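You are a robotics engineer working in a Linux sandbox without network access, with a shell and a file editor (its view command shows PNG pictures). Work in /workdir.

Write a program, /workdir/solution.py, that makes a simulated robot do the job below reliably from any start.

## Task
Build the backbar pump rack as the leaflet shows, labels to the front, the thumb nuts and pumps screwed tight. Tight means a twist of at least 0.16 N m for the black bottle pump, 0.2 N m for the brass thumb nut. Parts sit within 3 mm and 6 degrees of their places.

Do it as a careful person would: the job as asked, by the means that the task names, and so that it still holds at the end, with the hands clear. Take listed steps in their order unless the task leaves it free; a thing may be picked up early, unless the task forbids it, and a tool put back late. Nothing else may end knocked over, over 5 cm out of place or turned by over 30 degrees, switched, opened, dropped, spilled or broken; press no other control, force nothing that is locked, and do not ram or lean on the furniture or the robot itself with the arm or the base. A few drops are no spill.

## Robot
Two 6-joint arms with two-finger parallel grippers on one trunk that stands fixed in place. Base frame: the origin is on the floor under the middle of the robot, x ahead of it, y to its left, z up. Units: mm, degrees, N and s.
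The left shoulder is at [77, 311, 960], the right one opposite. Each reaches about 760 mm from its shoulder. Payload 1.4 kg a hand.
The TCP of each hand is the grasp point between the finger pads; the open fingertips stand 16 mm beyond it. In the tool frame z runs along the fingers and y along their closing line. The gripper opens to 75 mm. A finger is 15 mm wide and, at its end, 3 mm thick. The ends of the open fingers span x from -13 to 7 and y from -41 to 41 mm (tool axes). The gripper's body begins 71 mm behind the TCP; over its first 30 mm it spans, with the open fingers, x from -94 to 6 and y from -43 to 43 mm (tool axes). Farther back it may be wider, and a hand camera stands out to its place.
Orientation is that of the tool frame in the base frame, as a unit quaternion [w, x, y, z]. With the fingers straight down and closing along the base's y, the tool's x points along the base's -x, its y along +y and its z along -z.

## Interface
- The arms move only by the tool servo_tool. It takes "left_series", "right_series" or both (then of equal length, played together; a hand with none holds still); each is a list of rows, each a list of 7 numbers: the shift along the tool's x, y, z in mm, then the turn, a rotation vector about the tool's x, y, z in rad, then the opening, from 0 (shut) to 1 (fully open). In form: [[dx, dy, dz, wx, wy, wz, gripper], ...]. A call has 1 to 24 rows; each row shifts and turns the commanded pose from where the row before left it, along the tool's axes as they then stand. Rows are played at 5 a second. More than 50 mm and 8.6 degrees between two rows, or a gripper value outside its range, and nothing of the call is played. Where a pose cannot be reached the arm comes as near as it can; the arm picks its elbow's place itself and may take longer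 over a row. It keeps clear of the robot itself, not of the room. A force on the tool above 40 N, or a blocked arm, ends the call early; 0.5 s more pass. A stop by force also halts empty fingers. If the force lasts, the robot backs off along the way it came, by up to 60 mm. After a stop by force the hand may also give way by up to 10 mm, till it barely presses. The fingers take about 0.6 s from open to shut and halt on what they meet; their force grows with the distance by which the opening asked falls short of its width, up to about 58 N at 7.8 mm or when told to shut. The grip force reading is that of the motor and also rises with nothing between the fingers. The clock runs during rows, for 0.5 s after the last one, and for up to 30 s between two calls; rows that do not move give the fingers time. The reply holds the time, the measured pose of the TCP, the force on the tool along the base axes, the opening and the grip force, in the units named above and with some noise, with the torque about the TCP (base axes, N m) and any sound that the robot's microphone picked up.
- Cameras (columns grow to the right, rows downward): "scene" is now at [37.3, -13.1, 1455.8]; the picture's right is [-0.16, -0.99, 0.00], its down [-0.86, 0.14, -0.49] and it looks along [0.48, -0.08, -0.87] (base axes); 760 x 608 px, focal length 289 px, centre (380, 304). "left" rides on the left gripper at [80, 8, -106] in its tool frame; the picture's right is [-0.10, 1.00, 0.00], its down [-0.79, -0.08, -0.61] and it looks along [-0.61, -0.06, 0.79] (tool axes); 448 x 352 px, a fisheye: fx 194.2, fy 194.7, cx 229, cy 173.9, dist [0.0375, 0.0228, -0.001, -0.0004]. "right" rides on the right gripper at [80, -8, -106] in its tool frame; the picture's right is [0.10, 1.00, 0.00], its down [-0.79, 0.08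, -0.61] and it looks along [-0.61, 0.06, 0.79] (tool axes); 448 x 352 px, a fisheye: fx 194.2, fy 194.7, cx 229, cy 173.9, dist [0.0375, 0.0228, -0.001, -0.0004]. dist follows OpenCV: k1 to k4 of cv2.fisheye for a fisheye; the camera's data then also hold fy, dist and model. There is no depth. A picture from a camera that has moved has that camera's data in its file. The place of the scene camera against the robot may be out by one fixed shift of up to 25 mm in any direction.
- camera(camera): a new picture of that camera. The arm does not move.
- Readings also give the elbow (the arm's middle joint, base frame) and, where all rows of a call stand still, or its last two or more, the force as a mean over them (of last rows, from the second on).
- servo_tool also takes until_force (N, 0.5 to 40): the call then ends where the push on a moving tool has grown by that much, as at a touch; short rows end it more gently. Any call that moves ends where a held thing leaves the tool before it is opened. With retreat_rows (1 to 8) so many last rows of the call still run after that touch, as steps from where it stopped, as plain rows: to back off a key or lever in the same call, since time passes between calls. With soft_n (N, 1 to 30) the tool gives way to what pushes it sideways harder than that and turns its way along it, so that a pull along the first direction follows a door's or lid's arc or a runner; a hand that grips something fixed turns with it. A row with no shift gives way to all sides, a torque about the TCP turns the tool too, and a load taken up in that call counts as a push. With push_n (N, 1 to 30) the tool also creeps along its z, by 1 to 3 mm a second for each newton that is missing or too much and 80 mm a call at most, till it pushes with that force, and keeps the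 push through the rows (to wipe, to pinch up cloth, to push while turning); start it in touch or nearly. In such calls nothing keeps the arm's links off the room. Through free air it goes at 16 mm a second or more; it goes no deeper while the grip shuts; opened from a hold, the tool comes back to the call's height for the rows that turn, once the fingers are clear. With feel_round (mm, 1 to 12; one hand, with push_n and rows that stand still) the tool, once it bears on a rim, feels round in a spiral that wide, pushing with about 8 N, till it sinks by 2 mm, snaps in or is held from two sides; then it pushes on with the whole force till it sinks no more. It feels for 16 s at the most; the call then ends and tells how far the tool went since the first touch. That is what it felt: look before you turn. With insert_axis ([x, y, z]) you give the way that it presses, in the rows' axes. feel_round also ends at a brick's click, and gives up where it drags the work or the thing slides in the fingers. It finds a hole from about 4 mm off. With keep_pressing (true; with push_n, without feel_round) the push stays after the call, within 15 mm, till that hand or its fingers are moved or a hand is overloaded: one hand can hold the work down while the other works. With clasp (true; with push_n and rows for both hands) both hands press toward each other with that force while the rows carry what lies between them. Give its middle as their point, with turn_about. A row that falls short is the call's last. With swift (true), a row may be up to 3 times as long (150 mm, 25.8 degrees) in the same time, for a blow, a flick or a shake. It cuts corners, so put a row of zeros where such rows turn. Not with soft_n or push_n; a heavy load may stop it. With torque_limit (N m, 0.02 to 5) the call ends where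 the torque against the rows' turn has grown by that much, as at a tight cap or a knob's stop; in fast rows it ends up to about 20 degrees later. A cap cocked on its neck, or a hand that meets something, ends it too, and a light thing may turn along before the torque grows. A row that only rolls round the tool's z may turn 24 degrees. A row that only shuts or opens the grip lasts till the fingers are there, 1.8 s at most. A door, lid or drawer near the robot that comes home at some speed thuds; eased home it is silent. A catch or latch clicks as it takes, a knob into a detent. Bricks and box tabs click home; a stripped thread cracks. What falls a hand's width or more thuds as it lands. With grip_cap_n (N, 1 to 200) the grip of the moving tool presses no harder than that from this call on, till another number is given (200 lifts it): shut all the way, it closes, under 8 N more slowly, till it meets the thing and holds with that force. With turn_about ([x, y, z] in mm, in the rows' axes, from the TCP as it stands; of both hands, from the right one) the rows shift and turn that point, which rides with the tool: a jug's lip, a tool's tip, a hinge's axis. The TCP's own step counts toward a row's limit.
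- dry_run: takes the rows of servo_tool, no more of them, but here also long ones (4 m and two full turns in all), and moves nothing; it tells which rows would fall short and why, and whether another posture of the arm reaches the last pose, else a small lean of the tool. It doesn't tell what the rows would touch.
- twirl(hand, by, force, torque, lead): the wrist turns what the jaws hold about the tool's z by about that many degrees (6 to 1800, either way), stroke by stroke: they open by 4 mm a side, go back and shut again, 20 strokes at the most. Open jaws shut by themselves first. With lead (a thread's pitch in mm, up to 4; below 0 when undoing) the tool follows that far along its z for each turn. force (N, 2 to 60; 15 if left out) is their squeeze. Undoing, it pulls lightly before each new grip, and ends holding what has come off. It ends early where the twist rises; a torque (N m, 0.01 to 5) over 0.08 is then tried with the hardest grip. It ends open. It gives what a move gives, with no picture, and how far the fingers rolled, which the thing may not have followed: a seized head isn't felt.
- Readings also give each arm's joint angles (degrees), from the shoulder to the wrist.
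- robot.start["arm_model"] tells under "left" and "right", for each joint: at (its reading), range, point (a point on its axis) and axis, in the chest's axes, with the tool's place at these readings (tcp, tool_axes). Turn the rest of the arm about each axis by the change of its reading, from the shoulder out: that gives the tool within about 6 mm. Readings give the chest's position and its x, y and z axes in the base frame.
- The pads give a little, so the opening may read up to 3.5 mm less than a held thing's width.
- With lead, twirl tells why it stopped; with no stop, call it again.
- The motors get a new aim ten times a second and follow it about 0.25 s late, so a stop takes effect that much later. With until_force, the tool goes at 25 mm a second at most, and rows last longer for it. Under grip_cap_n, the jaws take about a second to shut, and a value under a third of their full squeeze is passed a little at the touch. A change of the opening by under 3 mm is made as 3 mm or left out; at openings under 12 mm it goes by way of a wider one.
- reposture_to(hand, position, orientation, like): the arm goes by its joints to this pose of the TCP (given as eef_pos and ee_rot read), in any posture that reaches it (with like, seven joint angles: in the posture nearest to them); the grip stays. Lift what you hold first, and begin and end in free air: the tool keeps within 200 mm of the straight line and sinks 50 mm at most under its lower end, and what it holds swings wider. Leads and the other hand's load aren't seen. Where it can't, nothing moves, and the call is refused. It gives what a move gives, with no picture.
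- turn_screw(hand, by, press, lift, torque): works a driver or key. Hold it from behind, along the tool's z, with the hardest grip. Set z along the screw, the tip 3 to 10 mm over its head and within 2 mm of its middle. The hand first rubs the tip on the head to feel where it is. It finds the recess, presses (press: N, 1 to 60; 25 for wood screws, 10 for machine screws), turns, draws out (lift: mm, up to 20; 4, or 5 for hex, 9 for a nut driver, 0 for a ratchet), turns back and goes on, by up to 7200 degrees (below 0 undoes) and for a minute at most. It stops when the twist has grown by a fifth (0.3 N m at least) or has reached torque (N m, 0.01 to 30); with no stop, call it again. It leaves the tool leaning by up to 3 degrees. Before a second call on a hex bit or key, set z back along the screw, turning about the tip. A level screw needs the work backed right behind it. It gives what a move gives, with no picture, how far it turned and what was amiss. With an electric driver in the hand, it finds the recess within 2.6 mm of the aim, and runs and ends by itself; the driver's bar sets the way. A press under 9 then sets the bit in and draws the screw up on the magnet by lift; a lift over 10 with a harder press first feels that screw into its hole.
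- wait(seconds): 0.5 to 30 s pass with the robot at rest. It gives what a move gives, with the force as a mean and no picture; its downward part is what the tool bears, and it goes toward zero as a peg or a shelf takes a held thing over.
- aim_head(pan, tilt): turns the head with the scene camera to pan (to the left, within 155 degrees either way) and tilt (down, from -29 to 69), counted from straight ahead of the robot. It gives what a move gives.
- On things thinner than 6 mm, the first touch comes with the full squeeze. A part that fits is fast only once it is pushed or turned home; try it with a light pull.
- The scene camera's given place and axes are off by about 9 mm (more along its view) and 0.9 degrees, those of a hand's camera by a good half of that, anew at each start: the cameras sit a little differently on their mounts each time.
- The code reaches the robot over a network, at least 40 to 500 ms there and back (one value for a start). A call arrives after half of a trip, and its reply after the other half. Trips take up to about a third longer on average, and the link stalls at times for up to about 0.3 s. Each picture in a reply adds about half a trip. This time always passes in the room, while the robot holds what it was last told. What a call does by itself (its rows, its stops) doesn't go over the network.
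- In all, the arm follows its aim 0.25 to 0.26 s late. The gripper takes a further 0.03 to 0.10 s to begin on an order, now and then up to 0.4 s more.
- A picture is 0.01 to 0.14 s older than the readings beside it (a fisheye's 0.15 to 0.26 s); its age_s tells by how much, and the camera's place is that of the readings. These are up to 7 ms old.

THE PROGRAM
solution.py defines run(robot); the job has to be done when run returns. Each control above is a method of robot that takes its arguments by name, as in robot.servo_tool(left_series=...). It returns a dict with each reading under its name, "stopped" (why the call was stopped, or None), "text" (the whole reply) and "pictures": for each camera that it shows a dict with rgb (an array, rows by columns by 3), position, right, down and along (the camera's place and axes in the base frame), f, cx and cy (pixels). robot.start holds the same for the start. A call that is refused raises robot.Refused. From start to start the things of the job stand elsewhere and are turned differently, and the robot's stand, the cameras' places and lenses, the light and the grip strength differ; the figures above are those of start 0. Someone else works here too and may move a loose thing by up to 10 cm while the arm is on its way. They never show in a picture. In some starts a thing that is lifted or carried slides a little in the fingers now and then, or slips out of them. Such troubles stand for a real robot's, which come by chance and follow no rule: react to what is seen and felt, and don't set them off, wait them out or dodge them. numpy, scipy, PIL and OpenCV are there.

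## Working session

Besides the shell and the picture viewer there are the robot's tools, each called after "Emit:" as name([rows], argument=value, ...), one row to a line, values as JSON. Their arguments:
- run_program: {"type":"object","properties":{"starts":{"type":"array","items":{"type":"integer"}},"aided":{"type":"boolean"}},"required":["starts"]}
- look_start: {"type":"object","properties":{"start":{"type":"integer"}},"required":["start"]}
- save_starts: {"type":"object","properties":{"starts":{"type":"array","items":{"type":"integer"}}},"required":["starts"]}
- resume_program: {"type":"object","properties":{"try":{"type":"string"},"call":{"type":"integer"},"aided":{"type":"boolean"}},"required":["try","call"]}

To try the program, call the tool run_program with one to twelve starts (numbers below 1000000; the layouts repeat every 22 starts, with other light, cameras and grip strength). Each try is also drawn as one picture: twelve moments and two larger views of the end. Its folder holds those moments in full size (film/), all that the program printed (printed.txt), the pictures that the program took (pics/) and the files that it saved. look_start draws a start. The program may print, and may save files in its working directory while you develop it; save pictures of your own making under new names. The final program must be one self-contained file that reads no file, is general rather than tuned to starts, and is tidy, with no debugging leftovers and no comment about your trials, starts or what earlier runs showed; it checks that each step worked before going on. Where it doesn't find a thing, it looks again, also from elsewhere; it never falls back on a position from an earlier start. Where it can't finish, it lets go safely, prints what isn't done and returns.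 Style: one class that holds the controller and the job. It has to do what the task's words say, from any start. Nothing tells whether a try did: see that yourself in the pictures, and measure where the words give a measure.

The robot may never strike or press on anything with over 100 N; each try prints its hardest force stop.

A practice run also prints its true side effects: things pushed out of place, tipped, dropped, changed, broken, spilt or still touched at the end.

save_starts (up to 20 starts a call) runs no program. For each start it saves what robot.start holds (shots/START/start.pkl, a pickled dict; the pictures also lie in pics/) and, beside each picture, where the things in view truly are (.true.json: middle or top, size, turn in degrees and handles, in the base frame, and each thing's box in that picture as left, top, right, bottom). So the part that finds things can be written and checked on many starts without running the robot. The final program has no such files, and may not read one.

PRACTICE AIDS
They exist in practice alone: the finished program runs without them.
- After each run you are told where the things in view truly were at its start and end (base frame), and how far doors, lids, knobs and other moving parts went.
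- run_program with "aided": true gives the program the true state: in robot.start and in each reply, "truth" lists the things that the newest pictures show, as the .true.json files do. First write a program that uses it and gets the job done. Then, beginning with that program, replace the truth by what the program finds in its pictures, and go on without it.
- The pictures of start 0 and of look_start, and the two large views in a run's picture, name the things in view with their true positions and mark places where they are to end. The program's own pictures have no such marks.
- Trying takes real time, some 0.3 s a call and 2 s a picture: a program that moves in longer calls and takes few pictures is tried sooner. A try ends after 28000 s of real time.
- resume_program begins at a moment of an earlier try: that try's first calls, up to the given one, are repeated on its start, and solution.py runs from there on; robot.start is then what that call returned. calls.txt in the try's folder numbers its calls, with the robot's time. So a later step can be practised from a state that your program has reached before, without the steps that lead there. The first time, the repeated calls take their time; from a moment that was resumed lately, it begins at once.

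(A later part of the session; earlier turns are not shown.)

```bash
cd /workdir && cat src/50_control*
```

```text
# ------------------------------------------------------------------ the robot

TABLE_HEIGHT = 740.0
PARKED = np.array([-60.0, 0, 88, 80, 90, 0])
WRIST_TINT = np.array([1.035, 1, 0.937])
# Where each hand takes its first pictures: bearing from the rack's, distance, height, azimuth, tilt, roll.
TOUR = ((45, 250, 270, -15, 5, 0), (38, 370, 270, -50, 35, 20), (28, 460, 280, -50, 50, -15),
        (12, 445, 300, 10, 55, 25), (5, 340, 270, 35, 20, -20), (-14, 330, 260, 35, 10, 25),
        (-7, 490, 270, 55, 45, 0), (6, 510, 250, 0, 35, -25), (20, 330, 330, -20, 40, 0))
# By how much a hand may be lifted and drawn back on its way.
DETOURS = ((30, 0), (70, 0), (120, 0), (170, 0), (30, 50), (80, 60), (140, 60), (200, 70), (150, 140), (260, 150))


class Trouble(Exception):
    """A step that did not work; it may be tried again."""


class Stopped(Trouble):
    """A move that the robot has ended early."""


class Friction:
    """Learns by how much an arm's joints trail their commands, and which way each last moved."""

    def __init__(self):
        self.edges, self.heading = FRICTION.copy(), np.zeros(6)

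    def lead(self, side):
        """The command's lead for joints on the verge of going back (side -1) or forth (1), or in between."""
        return self.edges[0] + (side + 1) / 2 * (self.edges[1] - self.edges[0])

    def side(self, trailing):
        return np.clip(2 * (trailing - self.edges[0]) / np.maximum(self.edges[1] - self.edges[0], 0.2) - 1, -1, 1)

    def learn(self, trailing, moving):
        miss = np.clip(trailing - self.lead(self.heading), -0.6, 0.6) * moving
        self.edges = self.edges + miss * (0.2 + np.outer([-0.1, 0.1], self.heading))
        middle = (self.edges - FRICTION).mean(0)
        self.edges = FRICTION + middle.clip(-1.1, 1.1) + (self.edges - FRICTION - middle).clip(-0.35, 0.35)

    def centre(self):
        """Forgets most of what was learnt of an error in the command."""
        self.edges = self.edges - 0.7 * (self.edges - FRICTION).mean(0)


class RackBuilder:
    """Poses are in the rack's frame, with z = 0 on the table, once the survey has found the rack."""

    def __init__(self, robot):
        self.robot, self.reply = robot, robot.start
        self.aim = {hand: self.read_pose(hand) for hand in SIDE}
        self.opening = dict.fromkeys(SIDE, OPEN)
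        self.base = {hand: shift(z=-TABLE_HEIGHT) for hand in SIDE}
        self.zeros = {hand: np.zeros(6) for hand in SIDE}
        self.mount = {hand: inverse(self.aim[hand]) @ View(robot.start["pictures"][hand]).pose for hand in SIDE}
        self.friction, self.balance = {hand: Friction() for hand in SIDE}, dict.fromkeys(SIDE, 1.0)
        self.parts, self.held, self.built = {}, dict.fromkeys(SIDE), ["rack"]
        self.tried, self.lost, self.wanted, self.area = [], {}, None, None

    # -------------------------------------------------------------- where the hands are

    def read_pose(self, hand):
        pose = shift(*self.reply[f"{hand}_eef_pos"])
        pose[:3, :3] = Rotation.from_quat(self.reply[f"{hand}_ee_rot"], scalar_first=True).as_matrix()
        return pose

    def gap(self, hand):
        return self.reply[f"{hand}_opening"]

    def read_joints(self, hand):
        """The joint angles that agree best with the readings of both the joints and the pose."""
        joints, read = np.delete(self.reply[f"{hand}_joint angles"], 2), self.read_pose(hand)
        pose = forward(hand, joints)
        slope, miss = jacobian(hand, joints, pose[:3, 3]), np.r_[read[:3, 3] - pose[:3, 3], to_twist(read @ inverse(pose))[3:]]
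        return joints + np.linalg.solve(slope.T @ slope + np.eye(6), slope.T @ miss)

    def trailing(self, hand):
        return solve_arm(hand, self.aim[hand])[0] - self.read_joints(hand)

    def link_angles(self, hand):
        """Joint readings with bending and backlash added, but without the errors of the joints' zeros."""
        joints = self.read_joints(hand)
        return joints + sag(hand, joints) - BACKLASH * self.friction[hand].heading

    def joints(self, hand):
        return self.link_angles(hand) + self.zeros[hand]

    def tool(self, hand, joints=None):
        return self.base[hand] @ forward(hand, self.joints(hand) if joints is None else joints)

    def reach(self, hand, poses):
        """Joint angles for poses of the tool, and how much the arm has to spare there."""
        joints, spare = solve_arm(hand, inverse(self.base[hand]) @ poses)
        read = joints - self.zeros[hand]
        return joints, np.minimum(spare, 2 * np.minimum(read - JOINT_MIN, JOINT_MAX - read).min(-1))

    def look(self, hand):
        view = View(self.robot.camera(camera=hand)["pictures"][hand], hand)
        view.joints, view.opening, view.mount = self.link_angles(hand), self.gap(hand), self.mount[hand]
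        view.pose = self.tool(hand) @ view.mount
        view.tint(self.balance[hand])
        return view

    # -------------------------------------------------------------- moving

    def play(self, hand, aims, openings=None, **options):
        """Sends commanded poses, one a row, with the opening in mm for each; tells whether all were within reach."""
        openings = np.broadcast_to(self.opening[hand] if openings is None else openings, len(aims))
        rows, stretch, reached = [], 3 if options.get("swift") else 1, True
        for aim, opening in zip(aims, openings):
            for pose in between(self.aim[hand], aim, 48 * stretch, 8.3 * stretch):
                twist = to_twist(inverse(self.aim[hand]) @ pose)
                twist *= np.abs(twist * [1, 1, 1, 10, 10, 10]).max() > 0.08  # only a row of zeros waits for the fingers
                step, spin = twist[:3].round(1), np.radians(twist[3:]).round(4)  # as fine as the robot takes them
                rows.append([*step.tolist(), *spin.tolist(), float(np.clip(opening / OPEN, 0, 1))])
                self.aim[hand] = self.aim[hand] @ from_twist(np.r_[step, np.degrees(spin)])
        for i in range(0, len(rows), 24):
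            try:
                self.reply = self.robot.servo_tool(**{f"{hand}_series": rows[i:i + 24]}, **options)
            except self.robot.Refused as refusal:
                self.resync(hand)
                raise Trouble(f"a move of the {hand} arm was refused: {refusal}") from None
            self.opening[hand] = OPEN * rows[i:i + 24][-1][6]
            reached &= "out of reach" not in self.reply["text"]
            if self.reply["stopped"]:
                reason = self.reply["stopped"]
                self.resync(hand)
                raise Stopped(f"the {hand} arm {reason}")
        if not reached:
            self.resync(hand)
        return reached

    def drive(self, hand, path, free=True, **options):
        """Takes the joints along a path of true angles, each led by its friction; free says that nothing is touched.

        A joint that is to stand still gets a command in the middle of its friction, which holds it best.
        """
        friction, read = self.friction[hand], self.read_joints(hand)
        steps = np.diff(np.r_[[self.joints(hand)], path], axis=0)
        side = friction.side(self.trailing(hand)) * steps.any(0)
        heading, run, commands = friction.heading, np.zeros(6), []
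        for joints, step in zip(path, steps):
            side, heading = (np.clip(state + step / 0.12, -1, 1) for state in (side, heading))
            run = np.clip(run + step / 0.3, -1, 1)
            commands.append(joints - self.zeros[hand] - sag(hand, joints) + BACKLASH * heading + friction.lead(side))
        free &= self.play(hand, forward(hand, np.clip(commands, JOINT_MIN - 1, JOINT_MAX + 1)), **options)
        for _ in range(3):
            if free and np.abs(self.trailing(hand)).max() > 2:  # the arm may still be on its way
                self.play(hand, [self.aim[hand]] * 2)
        moving, moved = (np.abs(run) > 0.9) & (run * side > 0.8), self.read_joints(hand) - read
        friction.heading = np.where(moving, np.sign(run), np.clip(friction.heading + moved / BACKLASH, -1, 1))
        self.note_drive(hand, path, run, side, free)
        if free and np.abs(self.trailing(hand)).max() > 3.5:
            lag = to_twist(inverse(self.read_pose(hand)) @ self.aim[hand])
            self.resync(hand)
            if np.linalg.norm(lag[:3]) > 14 or np.linalg.norm(lag[3:]) > 3.5:
                raise Trouble(f"something holds the {hand} arm up")
        elif free and np.abs(self.trailing(hand)).max() < 2:
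            friction.learn(self.trailing(hand), moving | ~steps.any(0) & (np.abs(moved) > 0.3))

    def note_drive(self, *a):
        pass

    def follow(self, hand, poses, **options):
        joints, spare = self.reach(hand, np.asarray(poses))
        if spare.min() < -5:
            raise Trouble(f"the {hand} arm can't reach that far")
        self.drive(hand, joints, **options)

    def resync(self, hand):
        """Makes the commands known again; what ends one arm's move also sets the other's command to where it is."""
        for arm in sorted(SIDE, key=lambda arm: arm == hand):
            self.friction[arm].centre()
            for lead in (self.friction[arm].lead(0) * (arm == hand), 0):
                pose = self.aim[arm] = forward(arm, np.clip(self.read_joints(arm) + lead, JOINT_MIN, JOINT_MAX))
                quaternion = Rotation.from_matrix(pose[:3, :3]).as_quat(scalar_first=True)
                with contextlib.suppress(self.robot.Refused):
                    self.reply = self.robot.reposture_to(hand=arm, position=pose[:3, 3].tolist(), orientation=quaternion.tolist())
                    break

    def glide(self, hand, goal, step=12, **options):
        self.follow(hand, between(self.tool(hand), goal, step, 6), **options)

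    def swing(self, hand, joints):
        """Goes by the joints, through air that is known to be free."""
        start = self.joints(hand)
        count = int(np.abs(joints - start).max() / 4.5) + 2
        self.drive(hand, np.linspace(start, joints, count)[1:])

    def slopes(self, hand, spot):
        """The shift of a spot (tool frame) and the turn of the tool, per degree of each joint."""
        joints = self.joints(hand)
        return np.kron(np.eye(2), self.base[hand][:3, :3]) @ jacobian(hand, joints, apply(forward(hand, joints), spot))

    def nudge(self, hand, steps):
        """Moves single joints by small steps, each with a run-up from above or from the side that it last came from."""
        way = np.where([1, 0, 0, 0, 1, 1] * (self.friction[hand].heading < 0), -1, 1)
        start = way * np.minimum(way * steps - RUN_UP, 0) * (steps != 0)
        self.drive(hand, self.joints(hand) + start + np.outer([0, 0, 0.4, 0.7, 0.88, 1], steps - start))

    def settle(self, hand, goal, spot, enough, hover=0.0, length=0.0):
        """Trims joints till a spot (tool frame) is where the goal pose has it; gives the miss that is left.

        With hover the spot stays that high, at the place from which a dip takes it there.
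        length is that of a part whose ends have to be in place too.
        """
        usual = np.array([1, 1, 0.7, 0.12, 0.12, 0.08]) + np.radians(length) * np.array([0, 0, 0, 0.1, 0, 0.5])
        for trial in range(9):
            slope, tool = self.slopes(hand, spot), self.tool(hand)
            miss = np.r_[apply(goal, spot) - apply(tool, spot), to_twist(goal @ inverse(tool))[3:]]
            rise, height = slope[2], -miss[2]
            if hover:
                slope, miss = slope - np.outer(slope[:, 1], rise / rise[1]), miss + slope[:, 1] * height / rise[1]
            weights = np.maximum(usual, np.linalg.norm(miss[3:]) > 2.8)
            error = np.linalg.norm(weights * miss)
            steps = best_steps(weights[:, None] * slope, weights * miss) * (error > enough * (1 + trial / 8))
            if hover and not -5.5 < height + rise @ steps - hover < 7:
                steps[1] = (hover - height - rise @ steps) / rise[1]
            self.say("  settle", trial, height, miss, steps)
            if trial == 8 or not steps.any():
                return error
            self.nudge(hand, steps)

    def dip(self, hand, spot, depth):
        """Lowers a spot (tool frame) by the shoulder joint alone, or lifts it."""
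        shares = np.linspace(0, 1, int(max(depth / 2.5, -depth / 5)) + 2)[1:]
        step = np.eye(6)[1] * -depth / self.slopes(hand, spot)[2, 1]
        self.drive(hand, self.joints(hand) + np.outer(shares, step), free=depth < 0)

    def set_opening(self, hand, opening, **options):
        self.play(hand, [self.aim[hand]], opening, **options)

    # -------------------------------------------------------------- keeping clear

    def obstacles(self, hand, without=()):
        other = next(h for h in SIDE if h != hand)
        away = list(without) + [self.held[hand] and self.held[hand].name]
        return ([part for name, part in self.parts.items() if name not in away]
                + [Part("other hand", gripper_shape(round(self.gap(other)), 20), self.tool(other))])

    def riding(self, hand, opening=None):
        """The gripper and what it holds, in the tool's frame."""
        opening = max(self.gap(hand), self.opening[hand]) if opening is None else opening
        return [Part("gripper", gripper_shape(round(opening), 4), np.eye(4))] + [p for p in [self.held[hand]] if p]

    def arm_gap(self, hand, joints, obstacles):
        """The gap between the obstacles and the forearm with the link that follows it."""
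        elbow, knee, wrist = (apply(self.base[hand], frame[:3, 3]) for frame in links(hand, joints)[2:5])
        points = np.r_[np.linspace(elbow, knee, 6)[2:], np.linspace(knee, wrist, 3)[1:]]
        return depth_in(points, np.concatenate([p.planes() for p in obstacles])) - 42

    def detours(self, hand, pose, extra):
        """Joint angles for the pose, for poses above it, drawn back toward the shoulder, and for so many anywhere round it."""
        back = unit((apply(self.base[hand], shoulder(hand)) - pose[:3, 3]) * [1, 1, 0])
        found, random = [self.reach(hand, pose)[0]], np.random.default_rng(0)
        moves = [(lift * Z + pull * back, np.eye(4)) for lift, pull in DETOURS]
        moves += zip(random.uniform((-1, -1, 0), 1, (extra, 3)) * random.uniform(30, 160, (extra, 1)), random_turns(random, extra, 10))
        for offset, tip in moves:
            joints, spare = self.reach(hand, shift(*offset) @ pose @ tip @ turn(1, np.array([0, -8, -16])))
            found += list(joints[spare > 3][:1])
        return found

    def route(self, hand, goal, extra):
        """Rows of joint angles for the shortest way found to a pose that keeps clear of everything, or None."""
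        moving, obstacles, start = self.riding(hand), self.obstacles(hand), self.tool(hand)
        ends = np.array([start, goal])
        room = clearance(moving, ends, obstacles)
        stops = self.detours(hand, start, extra), self.detours(hand, goal, extra)

        def length(a, b):
            return np.abs(b - a) @ [9, 8, 7, 3.5, 3, 2] / 1.8

        @functools.cache
        def leg(a, b):
            a, b = stops[a[0]][a[1]], stops[b[0]][b[1]]
            path = np.linspace(a, b, int(length(a, b) / 9) + 2)[1:]
            poses = self.tool(hand, path)
            apart = np.linalg.norm(poses[:, None, :3, 3] - ends[:, :3, 3], axis=2)
            gaps = clearance(moving, poses, obstacles)
            return path, gaps, np.min(gaps - np.minimum(18, np.min(room - 1.5 + 0.25 * apart, 1)))

        routes = sorted(itertools.product(range(len(stops[0])), range(len(stops[1]))), key=lambda r: sum(
            map(length, (stops[0][0], stops[0][r[0]], stops[1][r[1]]), (stops[0][r[0]], stops[1][r[1]], stops[1][0]))))
        best, margin = None, -12
        for i, j in routes:
            legs = [((0, 0), (0, i)), ((1, j), (1, 0)), ((0, i), (1, j))]
            if all(leg(*pair)[2] > margin for pair in legs):
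                best, margin = [leg(*legs[k]) for k in (0, 2, 1)], min(leg(*pair)[2] for pair in legs)
                if margin >= 0:
                    break
        if best is None or min(b[1].min() for b in best) < min(1, room.min() - 2):
            return None
        path, gaps = (np.concatenate([b[k] for b in best]) for k in (0, 1))
        path, gaps = np.r_[[stops[0][0]], path], np.r_[room[0], gaps]
        strides = np.r_[0, np.maximum(length(path[:-1], path[1:]), 1e-3)]
        covered = np.cumsum(strides)
        speed = np.minimum(np.clip(1.6 * ndimage.minimum_filter1d(gaps, 3), 10, 40), 10 + np.minimum(covered, covered[-1] - covered))
        clock = np.cumsum(strides / speed)
        ticks = np.linspace(0, clock[-1], int(clock[-1]) + 2)[1:]
        return np.transpose([np.interp(ticks, clock, column) for column in path.T])

    def travel(self, hand, goal):
        for extra in (0, 70):
            path = self.route(hand, goal, extra)
            if path is not None:
                return self.drive(hand, path)
        raise Trouble(f"no free way for the {hand} hand")

    def park(self, hand):
        self.travel(hand, self.tool(hand, PARKED))

    # -------------------------------------------------------------- calibration

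    def camera_pose(self, hand, link_angles, errors):
        seat = shift(*shoulder(hand)) @ from_twist(errors[12:]) @ shift(*-shoulder(hand))
        return self.base[hand] @ seat @ forward(hand, link_angles + errors[:6]) @ self.mount[hand] @ from_twist(errors[6:12])

    def find_mount(self, hand, views):
        """Seats the camera on its gripper by the outline of the fingers, and balances its colours by the wrist."""
        steady = copy.copy(views[0])
        steady.rgb = np.percentile([view.rgb for view in views], 60, axis=0).astype(np.uint8)
        wrist = steady.rgb[-27:-7, 200:260].mean((0, 1)) + 6
        self.balance[hand] = np.clip(wrist[1] * WRIST_TINT / wrist, 0.85, 1.18)
        for view in views + [steady]:
            view.tint(self.balance[hand])
        steady.pose, steady.mount = self.mount[hand], None
        fingers = Part("fingers", finger_outline(), np.eye(4))
        share = fit([([steady], shift(*steady.pose[:3, 3]), [5, 4, 5, 0.4, 0.4, 0.4])], [fingers], [steady])[0]
        if share[0] < 0.35:
            raise Trouble(f"the {hand} camera doesn't see its fingers")
        self.mount[hand] = steady.pose
        for view in views:
            view.pose, view.mount = self.tool(hand, view.joints) @ steady.pose, steady.pose

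    def calibrate(self, views):
        """Finds the errors of the joints' zeros and of the seats from features that the pictures share."""
        features = [find_features(view, ndimage.binary_erosion(view.open_sight(), iterations=3)) for view in views]
        matches = {(i, j): match_features(features[i][1], features[j][1])
                   for i, j in itertools.combinations(range(len(views)), 2)
                   if views[i].pose[:3, 2] @ views[j].pose[:3, 2] > 0.5}
        count, own = len(views), {"left": slice(0, 18), "right": slice(18, 36)}
        spread = np.r_[ERROR_SPREAD, ERROR_SPREAD, np.tile([0.3, 0.3, 0.3, 0.06, 0.06, 0.06], count)]
        state = np.zeros(len(spread))
        for tolerance in (0.12, 0.05, 0.015, 0.006):
            points, *sightings = landmarks(views, [f[0] for f in features], matches, tolerance)
            if len(points) < 100:
                raise Trouble("the hand cameras see too little to calibrate the arms")
            for _ in range(6):
                slope = np.c_[np.zeros((6 * count, 36)), np.eye(6 * count)]
                for i, view in enumerate(views):
                    first, *nudged = (self.camera_pose(view.hand, view.joints, state[own[view.hand]] + nudge)
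                                      for nudge in np.r_[np.zeros((1, 18)), 0.01 * np.eye(18)])
                    slope[6 * i:6 * i + 6, own[view.hand]] = np.transpose([to_twist(inverse(first) @ p) for p in nudged]) / 0.01
                normal, pull, follow, self.error = reduce_bundle(views, points, *sightings)
                step = np.linalg.solve(slope.T @ normal @ slope + np.diag(spread ** -2), slope.T @ pull - state / spread ** 2)
                state, points = state + step, follow(slope @ step)
                for view, twist in zip(views, state[36:].reshape(-1, 6)):
                    view.pose = self.camera_pose(view.hand, view.joints, state[own[view.hand]]) @ from_twist(twist)
        for hand in SIDE:
            errors = state[own[hand]]
            self.base[hand] = self.base[hand] @ shift(*shoulder(hand)) @ from_twist(errors[12:]) @ shift(*-shoulder(hand))
            self.zeros[hand], self.mount[hand] = errors[:6], self.mount[hand] @ from_twist(errors[6:12])
        self.state, self.points = state, len(points)

    def take_tour(self, hand, aside=0.0):
        """Pictures of the table from high above it, in many postures; aside turns the whole tour inward."""
        middle = apply(self.base[hand], shoulder(hand)) * [1, 1, 0]
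        toward, side, views = np.degrees(np.arctan2(-middle[1], -middle[0])), SIDE[hand], []
        for bearing, distance, height, azimuth, tilt, roll in TOUR:
            pose = shift(*middle) @ turn(2, toward + side * (bearing - aside)) @ shift(distance, 0, height)
            self.swing(hand, self.reach(hand, pose @ pointing(side * azimuth, tilt) @ turn(2, roll))[0])
            views.append(self.look(hand))
        self.swing(hand, PARKED)
        return views
```

```bash
cd /workdir && sed -n 1,250p src/70_handling*
```

```text
    # -------------------------------------------------------------- keeping track

    def match(self, names, views, *spreads, carried=(), least=0.3):
        """Moves parts together to where the views show them; tells whether they were seen there.

        All but the first may also shift a little by themselves. A later spread is tried if the fit is poor.
        """
        best, top = [], least
        for k, spread in enumerate(spreads):
            trials, shots = [copy_of(self.parts[name]) for name in names], [copy.copy(view) for view in views]
            loose = ([(trials, shift(*trials[0].pose[:3, 3]), spread)] + [([trial], trial.pose, PLAY) for trial in trials[1:]]
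                     + [([view], shift(*view.pose[:3, 3]), JITTER) for view in shots if len(views) > 1])
            share, count, doubt = fit(loose, trials, shots, self.blockers(*names) + list(carried))
            self.say("match", names[0], len(views), share, count.sum(), to_twist(inverse(self.parts[names[0]].pose) @ trials[0].pose), doubt[:3])
            score = share @ count / max(count.sum(), 10) - 0.08 * k
            if score > top:
                best, top = trials, score
            if top > 0.55:
                break
        for trial in best:
            self.parts[trial.name].pose = trial.pose
        return bool(best)

    def confirm(self, name, views):
        """Locates a part from some views; tells whether the last one shows it by itself."""
        spread = np.array([2, 2, 0.5, 0.1, 0.1, 2]) * (1.5 if len(views) == 1 else 1)
        return self.match([name], views[-1:], spread) and self.match([name], views, (1.5, 1.5, 0.5, 0.1, 0.1, 1.5))

    def look_from(self, hand, pose):
        self.travel(hand, pose)
        return self.look(hand)

    def carried(self, hand):
        return self.tool(hand) @ self.held[hand].pose

    def holds(self, hand):
        return bool(self.held[hand]) and self.gap(hand) > max(self.held[hand].width - 4.5, 0.4)

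    def has_slid(self, hand):
        held = self.held[hand]
        return (apply(inverse(held.pose), PAD) - apply(held.grip, PAD))[2] > held.how.slide or lean_of(held.grip @ held.pose) > 10

    def check_grip(self, hand, view):
        """Sees how the held part sits in the fingers; it slides down and swings more readily than it shifts."""
        held, tool = self.held[hand], view.pose @ inverse(view.mount)
        if not self.holds(hand):
            raise Trouble(f"the {held.name} has slipped out")
        frame, trials = flat_pose(*apply(tool, PAD), yaw_of(tool @ turn(2, 90)) + 90), []
        swing = min(np.ptp(held.shape.skin, axis=0).max() / 60, 1)
        for spread in ((0.4, 0.4, 2, 0.6, 2.5 * swing, 1.5), (2, 0.6, 6, 2, 10 * swing, 3)):
            trial = Part(held.name, held.shape, tool @ held.taken)
            (share,), (count,), doubt = fit([([trial], frame, spread)], [trial], [view], self.blockers())
            self.say("in hand", held.name, share, count, to_twist(inverse(frame) @ trial.pose @ inverse(tool @ held.taken) @ frame), doubt, self.gap(hand))
            trials.append((share - 0.13 * len(trials), trial))
            if share > 0.42:
                break
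        share, trial = max(trials, key=lambda pair: pair[0])
        self.say("colour", colour_shown(Part(held.name, held.shape, tool @ held.pose), view))
        if share > 0.2:
            held.pose = inverse(tool) @ trial.pose
            held.taken = held.taken if trial is trials[0][1] else held.pose
        elif colour_shown(Part(held.name, held.shape, tool @ held.pose), view) < 0.5:
            raise Trouble(f"the {held.name} is not in the fingers as it was")

    def sight(self, hand, host):
        """Looks at the held part, at the rack and at the part of it that is worked on."""
        for part in map(self.parts.get, self.built[1:]):  # a part's play in its seat has to be seen again and again
            part.pose = self.place_of(part) @ from_twist(0.7 * to_twist(inverse(self.place_of(part)) @ part.pose))
        for _ in range(2):
            view, carried = self.look(hand), []
            if self.held[hand]:
                self.check_grip(hand, view)
                if self.has_slid(hand):
                    raise Trouble(f"the {self.held[hand].name} has slid in the fingers")
                carried = [Part("load", self.held[hand].shape, self.carried(hand))]
            if self.match(self.built, [view], (1.2, 1.2, 0.6, 0.12, 0.12, 0.4), (5, 5, 2, 0.3, 0.3, 1.6), carried=carried, least=0.4):
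                if host != "rack":
                    self.match([host], [view], (0.6, 0.6, 0.2, 0.2, 0.2, 0.7), carried=carried)
                self.judge(hand)
                return view
        raise Trouble("the rack is not where it was")

    def viewpoints(self, hand, name, pose):
        """Tool poses from which to see a part: high above it, then on either side of the line of sight at a pose."""
        spot, others = apply(pose, PAD), self.obstacles(hand)
        azimuth, tilt, distance = grid(ROUND[::2], (10, 25, 40, 55), (55, 90, 130, 190)).T
        poses = shift(*spot) @ pointing(azimuth, tilt) @ shift(z=-distance)
        joints, spare = self.reach(hand, poses)
        eyes, ahead = apply(poses, self.mount[hand][:3, 3]), unit(spot - apply(pose, self.mount[hand][:3, 3]))
        across, height = np.cross(ahead, unit(spot - eyes)), np.minimum(poses[:, 2, 3], eyes[:, 2] - 20)
        ease = -np.abs(joints - self.reach(hand, pose)[0]).max(1) / 180 - np.abs(joints[:, 4] - 90) ** 3 / 2e6
        worth = ease + 170 * np.linalg.norm(across, axis=1) / np.linalg.norm(spot - eyes, axis=1)
        planes = np.concatenate([p.planes(3) for p in others if p.name != name])

        def best(worth, allowed):
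            return list(itertools.islice((i for i in np.argsort(-worth) if allowed[i] and spare[i] > 8
                                          and not hidden(spot[None], eyes[i], planes, own=True)[0]
                                          and clearance(self.riding(hand), poses[[i]], others)[0] > 18
                                          and self.arm_gap(hand, joints[i], others) > 10), 1))

        sides = sorted(best(worth, across[:, 2] > 0.25) + best(worth, across[:, 2] < -0.25),
                       key=lambda i: np.abs(joints[i] - self.joints(hand)).max())
        return poses[best(ease + np.minimum(height, 160) / 40 - distance / 200, height > 80) + sides]

    # -------------------------------------------------------------- taking

    def staleness(self, name, hand, grips):
        """A penalty for grips like those that have been tried already."""
        return sum((5 * np.exp(-np.abs(grips[:, :3, 2] - tried.grip[:3, 2]).sum(1) / 0.5)
                    for tried in self.tried if (tried.name, tried.hand) == (name, hand)), np.zeros(len(grips)))

    def ease(self, hand, poses, ends):
        """How well an arm gets to rows of tool poses, of which some are the ends of its way; -inf where it doesn't."""
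        joints, spare = self.reach(hand, poses)
        ease = (-10 * np.exp(-spare[:, ends].min(1).clip(0) / 30) - 6 * np.exp(-spare.min(1).clip(0) / 8)
                - np.abs(joints[..., 4] - 90).max(1) ** 3 / 1e5)
        return np.where(spare.min(1) > 2, ease, -np.inf), joints

    def plan(self, parts, goals, how):
        """The best way, of those not tried in vain, by which one of some like parts gets to one of the goal poses."""
        options = []
        for part, hand, (k, goal) in itertools.product(parts, SIDE, enumerate(goals)):
            rows = np.flatnonzero(how.from_above(part.pose) & how.from_above(goal))
            grips = how.grips[rows]
            take, put = part.pose @ grips, goal @ shift(z=how.depth if how.torque else 0) @ grips
            last = goal @ flat_pose(0, 0, how.depth - 3, -FIRST_TWIST) @ grips if how.torque else put
            poses = np.stack([take, shift(z=15) @ take @ shift(z=-25), shift(z=how.rise(part.pose)) @ take, last, last @ shift(z=-30),
                              shift(z=how.depth + how.over + how.tail * upright(goal) + 18) @ goal @ grips, put], 1)
            ease, joints = self.ease(hand, poses, [0, 3, 6])
            ease -= how.penalties[rows] + lean_of(goal) * upright(goal) / 3 + self.staleness(part.name, hand, grips)
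            options += [(ease[i], part, hand, k, rows[i], poses[i], joints[i]) for i in np.flatnonzero(np.isfinite(ease))]
        best, top = None, -np.inf
        for ease, part, hand, k, i, poses, joints in sorted(options, key=lambda o: -o[0]):
            if ease + 10 <= top:
                break
            others = self.others(part.name)
            gripper = Part("gripper", gripper_shape(round(how.openings[i]), 2), np.eye(4))
            planes = np.concatenate([p.planes() for p in others])
            ease -= 3 * sum(hidden(apply(pose, [PAD]), apply(pose, self.mount[hand][:3, 3]), planes, own=True)[0] for pose in poses[[0, 6]])
            gap = clearance([gripper], poses[[0, 1, 3, 4]], others).min() if ease + 10 > top else -np.inf
            ease -= (gap < 0.5) * (GRAZING_COST - 4 * gap)
            if gap < -2.5 or ease + 10 <= top:
                continue
            room = min(10, *clearance([gripper], shift(z=7) @ poses, others), *(self.arm_gap(hand, q, others) for q in joints[[0, 3]]))
            if room > (1 if gap >= 0.5 else -2) and ease + room > top:
                best, top = Plan(part.name, hand, how.grips[i], how.widths[i], how.openings[i], k, ease + room), ease + room
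                self.report = np.array([top, room, self.reach(hand, poses)[1].min(), self.reach(hand, poses[[0, 6]])[1].min()])
        return best

    def use(self, hand):
        """Parks the other hand, out of this one's way."""
        for other in SIDE:
            if other != hand and np.abs(self.joints(other) - PARKED).max() > 6:
                self.park(other)

    def take(self, plan):
        """Picks a part up."""
        name, hand, grip, width = plan[:4]
        part, how, views = self.parts[name], HANDLING[kind_of(name)], []
        self.say("plan", name, hand, self.report, yaw_of(part.pose @ grip @ turn(2, 180)), 180 - lean_of(grip), width)
        self.use(hand)
        self.opening[hand], self.wanted = plan.opening, name
        stations = self.viewpoints(hand, name, part.pose @ grip)
        for pose in stations:
            views.append(self.look_from(hand, pose))
            if not self.confirm(name, views):  # not every side shows a part well
                views[-1] = self.look_from(hand, stations[0])
                if not self.confirm(name, views):
                    raise Trouble(f"the {name} is not where it was")
        self.tried.append(plan)
        self.travel(hand, shift(z=15) @ part.pose @ grip @ shift(z=-25))
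        self.glide(hand, shift(z=13) @ part.pose @ grip, 8)
        self.match([name], views[-2:] + [self.look(hand)], (1.5, 1.5, 0.5, 0.1, 0.1, 1.5))
        self.settle(hand, part.pose @ grip, PAD, 1.5, hover=10)
        if self.settle(hand, part.pose @ grip, PAD, 1.2) > 4.5:
            raise Trouble(f"the fingers don't get round the {name}")
        heights = apply(part.pose, part.shape.skin)[:, 2]
        if np.ptp(heights) < 8 and heights.min() < 10:  # the fingertips go down to what a flat part lies on
            self.dip(hand, PAD, 3.5)
        seat = inverse(self.tool(hand)) @ part.pose
        self.set_opening(hand, 0, grip_cap_n=how.force)
        self.say("closed", self.gap(hand), self.reply[f"{hand}_finger_force"])
        if not max(width - 4.5, 0.4) < self.gap(hand) < width + 3:
            raise Trouble(f"the fingers missed the {name}")
        held = self.held[hand] = Part(name, part.shape, shift(y=-apply(seat @ grip, PAD)[1]) @ seat)
        held.taken, held.source, held.how, held.seat, held.to_go = held.pose, part.pose, how, None, 0
        held.grip, held.width, held.opening = grip, width, plan.opening
        del self.parts[name]
        if upright(part.pose):
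            self.glide(hand, shift(z=how.rise(part.pose)) @ self.tool(hand), 8)
        else:
            self.lift_clear(hand, 20)
        self.check_grip(hand, self.look(hand))

    # -------------------------------------------------------------- putting

    def move_part(self, hand, pose, step=3, **options):
        self.glide(hand, pose @ inverse(self.held[hand].pose), step, **options)

    def hover(self, hand, pose, enough):
        """Brings the held part to where a dip takes it to a pose."""
        held = self.held[hand]
        length = np.ptp(held.shape.skin[:, 1])
        return self.settle(hand, pose @ inverse(held.pose), held.pose[:3, 3], enough, 9 + held.how.over, length * (length > 40))

    def enter(self, hand):
        """Feels for the mouth of its place with the held part, touch by touch, till the part goes in."""
        held, how, rim = self.held[hand], self.held[hand].how, [0.2]

        def past_mouth():
            return (self.carried(hand) - self.place_of(held))[:3, 3] - how.depth * Z

        for touch, spot in enumerate(landing_spots(how)):
            offset = shift(*apply(turn(2, yaw_of(self.tool(hand) @ turn(2, 90)) - 90), np.r_[spot, how.depth]))
            self.hover(hand, offset @ self.place_of(held), 1.5 * how.slack)
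            self.sight(hand, held.host)
            goal, inside = self.place_of(held), max(np.percentile(rim, 60) - 1.4, -2.3)
            error = self.hover(hand, offset @ goal, 0.45 * how.slack)
            for _ in range(2):
                self.dip(hand, held.pose[:3, 3], past_mouth()[2] + 5.5)
                if past_mouth()[2] < inside - 0.8 or self.trailing(hand)[1] > 1.1:
                    break
            self.say("touched", touch, spot, error, apply(turn(2, -yaw_of(self.tool(hand) @ turn(2, 90)) + 90), past_mouth()), self.trailing(hand))
            if past_mouth()[2] > inside and not how.torque:
                self.wiggle(hand, shift(z=-5) @ offset @ goal)
                self.say("wiggled", apply(turn(2, -yaw_of(self.tool(hand) @ turn(2, 90)) + 90), past_mouth()))
            rim.append(past_mouth()[2])
            if rim[-1] < inside and np.linalg.norm(past_mouth()[:2]) < 4 + how.slack + 0.1 * touch:
                if self.take_thread(hand) if how.torque else self.lower(hand, goal):
                    self.say("entered", touch, apply(turn(2, -yaw_of(self.tool(hand) @ turn(2, 90)) + 90), past_mouth()))
                    return
                if not how.torque:
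                    self.move_part(hand, shift(z=how.depth + how.over + 3) @ goal, free=False)
            for _ in range(3):
                if past_mouth()[2] < how.over + 5:
                    self.dip(hand, held.pose[:3, 3], past_mouth()[2] - how.over - 11)
        raise Trouble(f"the {held.name} doesn't go in")

    def wiggle(self, hand, pose):
        """Presses the held part toward a pose while turning it to and fro."""
        held = self.held[hand]
        swing = np.degrees(4 / np.ptp(held.shape.skin[:, 1])) * np.array([0.5, 1, 0.3, -0.4, -1, -0.4, 0])
        axis = shift(*pose[:3, 3])
        self.follow(hand, axis @ turn(2, swing) @ inverse(axis) @ pose @ inverse(held.pose), free=False)

    def take_thread(self, hand):
        """Twists the held part, and tries by a light pull whether its thread has taken.

        A pump ends facing the way that it faced when the thread took, so it is started a second time from the front.
```

```bash
cd /workdir && sed -n 251,480p src/70_handling*
```

```text
        """
        held, start = self.held[hand], self.carried(hand)
        stages = [0, -FIRST_TWIST] + [-yaw_of(inverse(self.place_of(held)) @ start), -FIRST_TWIST] * bool(held.how.tail)
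        for first, last in zip(stages, stages[1:]):
            self.follow(hand, shift(z=-2) @ start @ turn(2, np.linspace(first, last, 10)[1:]) @ inverse(held.pose), free=False)
            self.say("stage", yaw_of(inverse(self.place_of(held)) @ self.carried(hand)), (self.carried(hand) - start)[:3, 3], self.trailing(hand))
        twisted = self.carried(hand)
        self.say("twisted", (twisted - start)[:3, 3])
        if np.linalg.norm((twisted - start)[:2, 3]) < 4.5:
            self.move_part(hand, shift(z=9.5) @ twisted, 3.5, free=False)
            rise = (self.carried(hand) - twisted)[2, 3]
            self.say("pulled", rise, self.reply[f"{hand}_ft_force"])
            if rise < 5:
                return True
        self.move_part(hand, shift(z=14) @ twisted, 4)
        self.move_part(hand, shift(z=14) @ start)
        return False

    def lower(self, hand, goal):
        """Lowers the held part from the mouth of its place; tells whether it gets to its seat."""
        stalls, fall = 0, self.held[hand].how.fall
        for _ in range(18):
            off = (self.carried(hand) - goal)[:3, 3]
            aim = shift(*off[:2] / 2, max(off[2] - 9, -3)) @ goal
            if stalls:
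                self.wiggle(hand, aim)
            else:
                self.move_part(hand, aim, 2, free=False)
            left = (self.carried(hand) - goal)[2, 3]
            self.say("lowered", to_twist(inverse(goal) @ self.carried(hand)), self.trailing(hand))
            stalls = (stalls + 1) * (left > off[2] - 1.5)
            if left < 1.2 or stalls > 2 * (left > fall):
                break
        return left < fall and np.linalg.norm((self.carried(hand) - goal)[:2, 3]) < 3 + fall / 2

    def release(self, hand):
        """Opens the fingers, once the arm has stopped pushing or pulling, so that it doesn't spring away."""
        held = self.held[hand]
        self.drive(hand, [self.joints(hand)], free=False)
        held.pose, self.parts[held.name], self.held[hand] = self.carried(hand), held, None
        self.set_opening(hand, held.opening)

    def withdraw(self, hand):
        self.glide(hand, shift(z=6) @ self.tool(hand) @ shift(z=-30), 8)

    def place_of(self, part):
        """Where a part belongs; one that has taken its thread is as far up as it still has to go."""
        return self.parts[part.host].pose @ part.seat @ flat_pose(0, 0, max(part.to_go, 0) / 360 * part.how.pitch, part.to_go)

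    def put(self, hand):
        """Carries the held part to its place, and sets it in."""
        held, how = self.held[hand], self.held[hand].how

        def over(height):
            return shift(z=how.depth + how.over + height) @ self.place_of(held) @ inverse(held.pose)

        for aside in (how.aside, 65, 130):
            station = shift(-aside) @ over(how.tail + 12 if how.tail else 24)
            seen = apply(inverse(station @ self.mount[hand]), self.place_of(held)[:3, 3])
            if -seen[1] < 0.85 * seen[2]:
                break
        self.travel(hand, station)
        self.sight(hand, held.host)
        if aside:
            self.travel(hand, over(how.tail + 12 if how.tail else 22))
        for height in (how.tail + 6, how.tail - 20, 12) if how.tail else (12,):
            self.glide(hand, over(height), 6)
        self.enter(hand)

    def seated(self, name, views):
        """Whether the views show a part that was let go in its place."""
        part = self.parts[name]
        place = part.pose = self.place_of(part)
        seen = self.match([name], views, (0.7, 0.7, 1.5, 0.7, 0.7, 0.7), (2, 2, 4, 2.5, 2.5, 3))
        self.say("print", print_shown(part, views, self.blockers(name)))
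        return (seen and np.linalg.norm((part.pose - place)[:3, 3]) < 4 and lean_of(part.pose) < 5
                and print_shown(part, views, self.blockers(name)) >= 0)

    def lift_clear(self, hand, enough=9):
        """Lifts the hand straight up till it is clear of everything, as far as the arm reaches and nothing is in the way."""
        poses = shift(z=np.arange(0, 141, 5.0)) @ self.tool(hand)
        joints, spare = self.reach(hand, poses)
        gaps = clearance(self.riding(hand), poses, self.obstacles(hand), enough)
        count = 1 + np.cumprod((spare[1:] > 0) & (gaps[1:] > min(gaps[0], 3) - 3)).sum()
        self.drive(hand, joints[:gaps[:count].argmax() + 1])

    def set_down(self, hand, pose):
        """Leaves the held part where it comes to rest at a pose; only a pump that is to stand has a hole to find."""
        held = self.held[hand]
        how = held.how = HANDLING[kind_of(held.name)].relay
        held.seat, height = None, how.rise(pose)
        self.travel(hand, shift(z=max(height, 25) + 4) @ pose @ inverse(held.pose))
        with contextlib.suppress(Trouble):
            self.check_grip(hand, self.look(hand))
        for spot in landing_spots(how)[6:13]:
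            self.hover(hand, shift(*spot, max(height - 14, 11)) @ pose, 0.8)
            if self.lower(hand, shift(*spot) @ pose) or not (how.tail and upright(pose)):
                self.release(hand)
                held.pose = shift(*(held.pose - pose)[:2, 3]) @ pose
                return self.withdraw(hand)
            self.move_part(hand, shift(z=max(height, 25)) @ pose, 5)
        raise Trouble(f"the {held.name} can't be set down")

    # -------------------------------------------------------------- screwing

    def free_opening(self, name):
        """The opening at which the fingers pass all round a part."""
        return round(2 * np.linalg.norm(self.parts[name].shape.skin[:, :2], axis=1).max() + 10)

    def sweep(self, name, place):
        """The hand and the grips, from first to last, of the best clockwise stroke round a place."""
        how, others, axis = HANDLING[kind_of(name)], self.others(name), shift(*place[:3, 3])
        wide, narrow = (Part("gripper", gripper_shape(w, 3), np.eye(4)) for w in (self.free_opening(name), round(how.widths[0] + 12)))
        best, top = None, -np.inf
        for hand, row in itertools.product(SIDE, np.flatnonzero(TILTS >= 25)):
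            grips = how.grips[row::len(TILTS)][::-1]
            poses = axis @ grips
            joints, spare = self.reach(hand, np.stack([poses, shift(z=12) @ poses], 1))
            good = (spare.min(1) > 12) & (np.abs(joints[:, 0, 4] - 90) < 68)
            good[good] = clearance([wide], RAISED @ poses[good], others) > 2.5
            good[good] = clearance([narrow], shift(z=3) @ poses[good], others) > 2.5
            good[good] = [self.arm_gap(hand, q, others) > 3 for q in joints[good, 0]]
            runs = ndimage.label(good)[0]
            run = np.flatnonzero(good & (runs == np.argmax(np.bincount(runs, good))))
            run = run[max(len(run) - 19, 0) // 2:][:19]
            if len(run) < 4:
                continue
            worth = (len(run) - 6 * np.exp(-spare[run, 0].min() / 25) - row / 10
                     - 2 * self.staleness(f"turning {name}", hand, grips[run]).mean())
            if how.tail:  # a stroke has to take the nozzle past a finger, and one has to be left at the end
                worth += (2 * min(len(run) - 1 - np.ptp(nozzle_zone(grips[0])) / STEP, 4)
                          + 2 * min(len(run) - 1 - first_grip(poses[run], place), 4) - 0.5 * len(run))
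            if worth > top:
                best, top = (hand, grips[run]), worth
                self.report = np.array([len(run), spare[run].min(), len(run) - 1 - np.ptp(nozzle_zone(grips[0])) / STEP, len(run) - 1 - first_grip(poses[run], place)])
        if best is None:
            raise Trouble(f"no room to turn the {name}")
        return best

    def circle(self, hand, poses, index, wide, narrow=None):
        """Opens the fingers and takes them round a part to one of some poses; with narrow they come down there to grip."""
        now = np.argmax(poses[:, :3, 2] @ self.tool(hand)[:3, 2])
        steps = np.linspace(now, index, (abs(index - now) + 3) // 2).round().astype(int)
        rows = [(self.joints(hand), opening) for opening in (0, self.gap(hand) + 10) if self.opening[hand] == 0]
        rows += [(joints, wide) for joints in self.reach(hand, RAISED @ poses[steps])[0]]
        if narrow:
            rows += zip(self.reach(hand, shift(z=np.array([3, 0])) @ poses[index])[0], (wide, narrow))
        path, openings = zip(*rows)
        self.drive(hand, np.array(path), openings=openings, swift=True)

    def twist(self, hand, poses, how):
        """Turns what the fingers have closed on as the poses turn; gives the angle, and whether it met its torque."""
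        start = self.tool(hand)
        poses = shift(*-start[:3, 1] * apply(inverse(start) @ poses[0], PAD)[1]) @ poses
        sink = shift(z=-how.pitch * STEP / 360 * np.arange(1, len(poses)))
        try:
            self.follow(hand, sink @ poses[1:] @ inverse(poses[0]) @ start, free=False, torque_limit=how.torque)
            stopped = self.reply[f"{hand}_wrist_torque"][2] > how.torque + 0.1
            self.say("turned", self.trailing(hand), self.reply[f"{hand}_wrist_torque"], self.reply[f"{hand}_ft_force"], self.gap(hand))
        except Stopped as stop:
            stopped = "torque" in str(stop) or "left the tool" in str(stop)
            if not stopped:
                raise
        return max(-wrap(yaw_of(self.tool(hand) @ inverse(start))) - 5 * stopped, 0), stopped

    def screw(self, name):
        """Turns a part that has taken its thread, stroke by stroke, till it has twice met its torque at the thread's end."""
        part, how = self.parts[name], HANDLING[kind_of(name)]
        hand, grips = self.sweep(name, self.parts[part.host].pose @ part.seat)
        self.tried.append(Plan(f"turning {name}", hand, grips[len(grips) // 2], *[None] * 4))
        self.say("sweep", hand, self.report, wrap(yaw_of(grips[0]) + 180), 180 - lean_of(grips[0]))

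        def ring():
            part.pose = self.place_of(part)
            return shift(*part.pose[:3, 3]) @ grips

        front, opening, width = np.abs(grips[:, 1, 2]).argmin(), self.free_opening(name), how.widths[0]
        self.use(hand)
        self.opening[hand] = opening
        self.travel(hand, RAISED @ ring()[front] @ shift(z=-32))
        self.glide(hand, RAISED @ ring()[front], 5)
        stops = misses = 0
        for count in range(int(2 * how.turns * 360 / STEP / (len(grips) - 1)) + 10):
            if stops or misses or count % 3 == 0 or how.tail and part.to_go < 200:
                if count:
                    self.circle(hand, ring(), front, opening)
                view = self.sight(hand, part.host)
                if how.tail:
                    ring()
                    reckoned = part.pose
                    self.match([name], [view], (0.5, 0.5, 0.7, 0, 0, 14 if stops or misses else 5))
                    part.to_go += yaw_of(inverse(reckoned) @ part.pose)
            poses = ring()
            if stops >= 2 and part.to_go < (25 if how.tail else 450):
                self.mark(f"{name} tight", hand=hand, grips=grips)
                return self.withdraw(hand)
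            if stops == 4:
                break
            first = first_grip(poses, part.pose) if how.tail else 0
            self.circle(hand, poses, first, opening, width + 12)
            self.settle(hand, poses[first], PAD, 2.5)
            self.set_opening(hand, 0, grip_cap_n=how.force)
            self.say("stroke", count, first, (self.tool(hand) - poses[first])[:3, 3], part.to_go, self.gap(hand), self.tru(name), self.tru("rack"))
            misses = (misses + 1) * (not width - 4.5 < self.gap(hand) < width + 1)
            if misses >= 3 and self.gap(hand) < width:
                self.built.remove(name)
                self.lost[name] = self.parts.pop(name).pose
                raise Trouble(f"the {name} is not on its thread")
            if misses == 0 or misses > 1 and self.gap(hand) > width:
                angle = 45 if stops else max(part.to_go, 0) + 105 / how.pitch
                angle, stopped = self.twist(hand, poses[first:][:int(angle / STEP) + 1], how)
                self.say("stroke turned", angle, stopped)
                part.to_go, stops = part.to_go - angle, (stops + 1) * stopped
        raise Trouble(f"the {name} doesn't get tight")

    def mark(self, name, **values):
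        pass

    def judge(self, hand):
        pass
```

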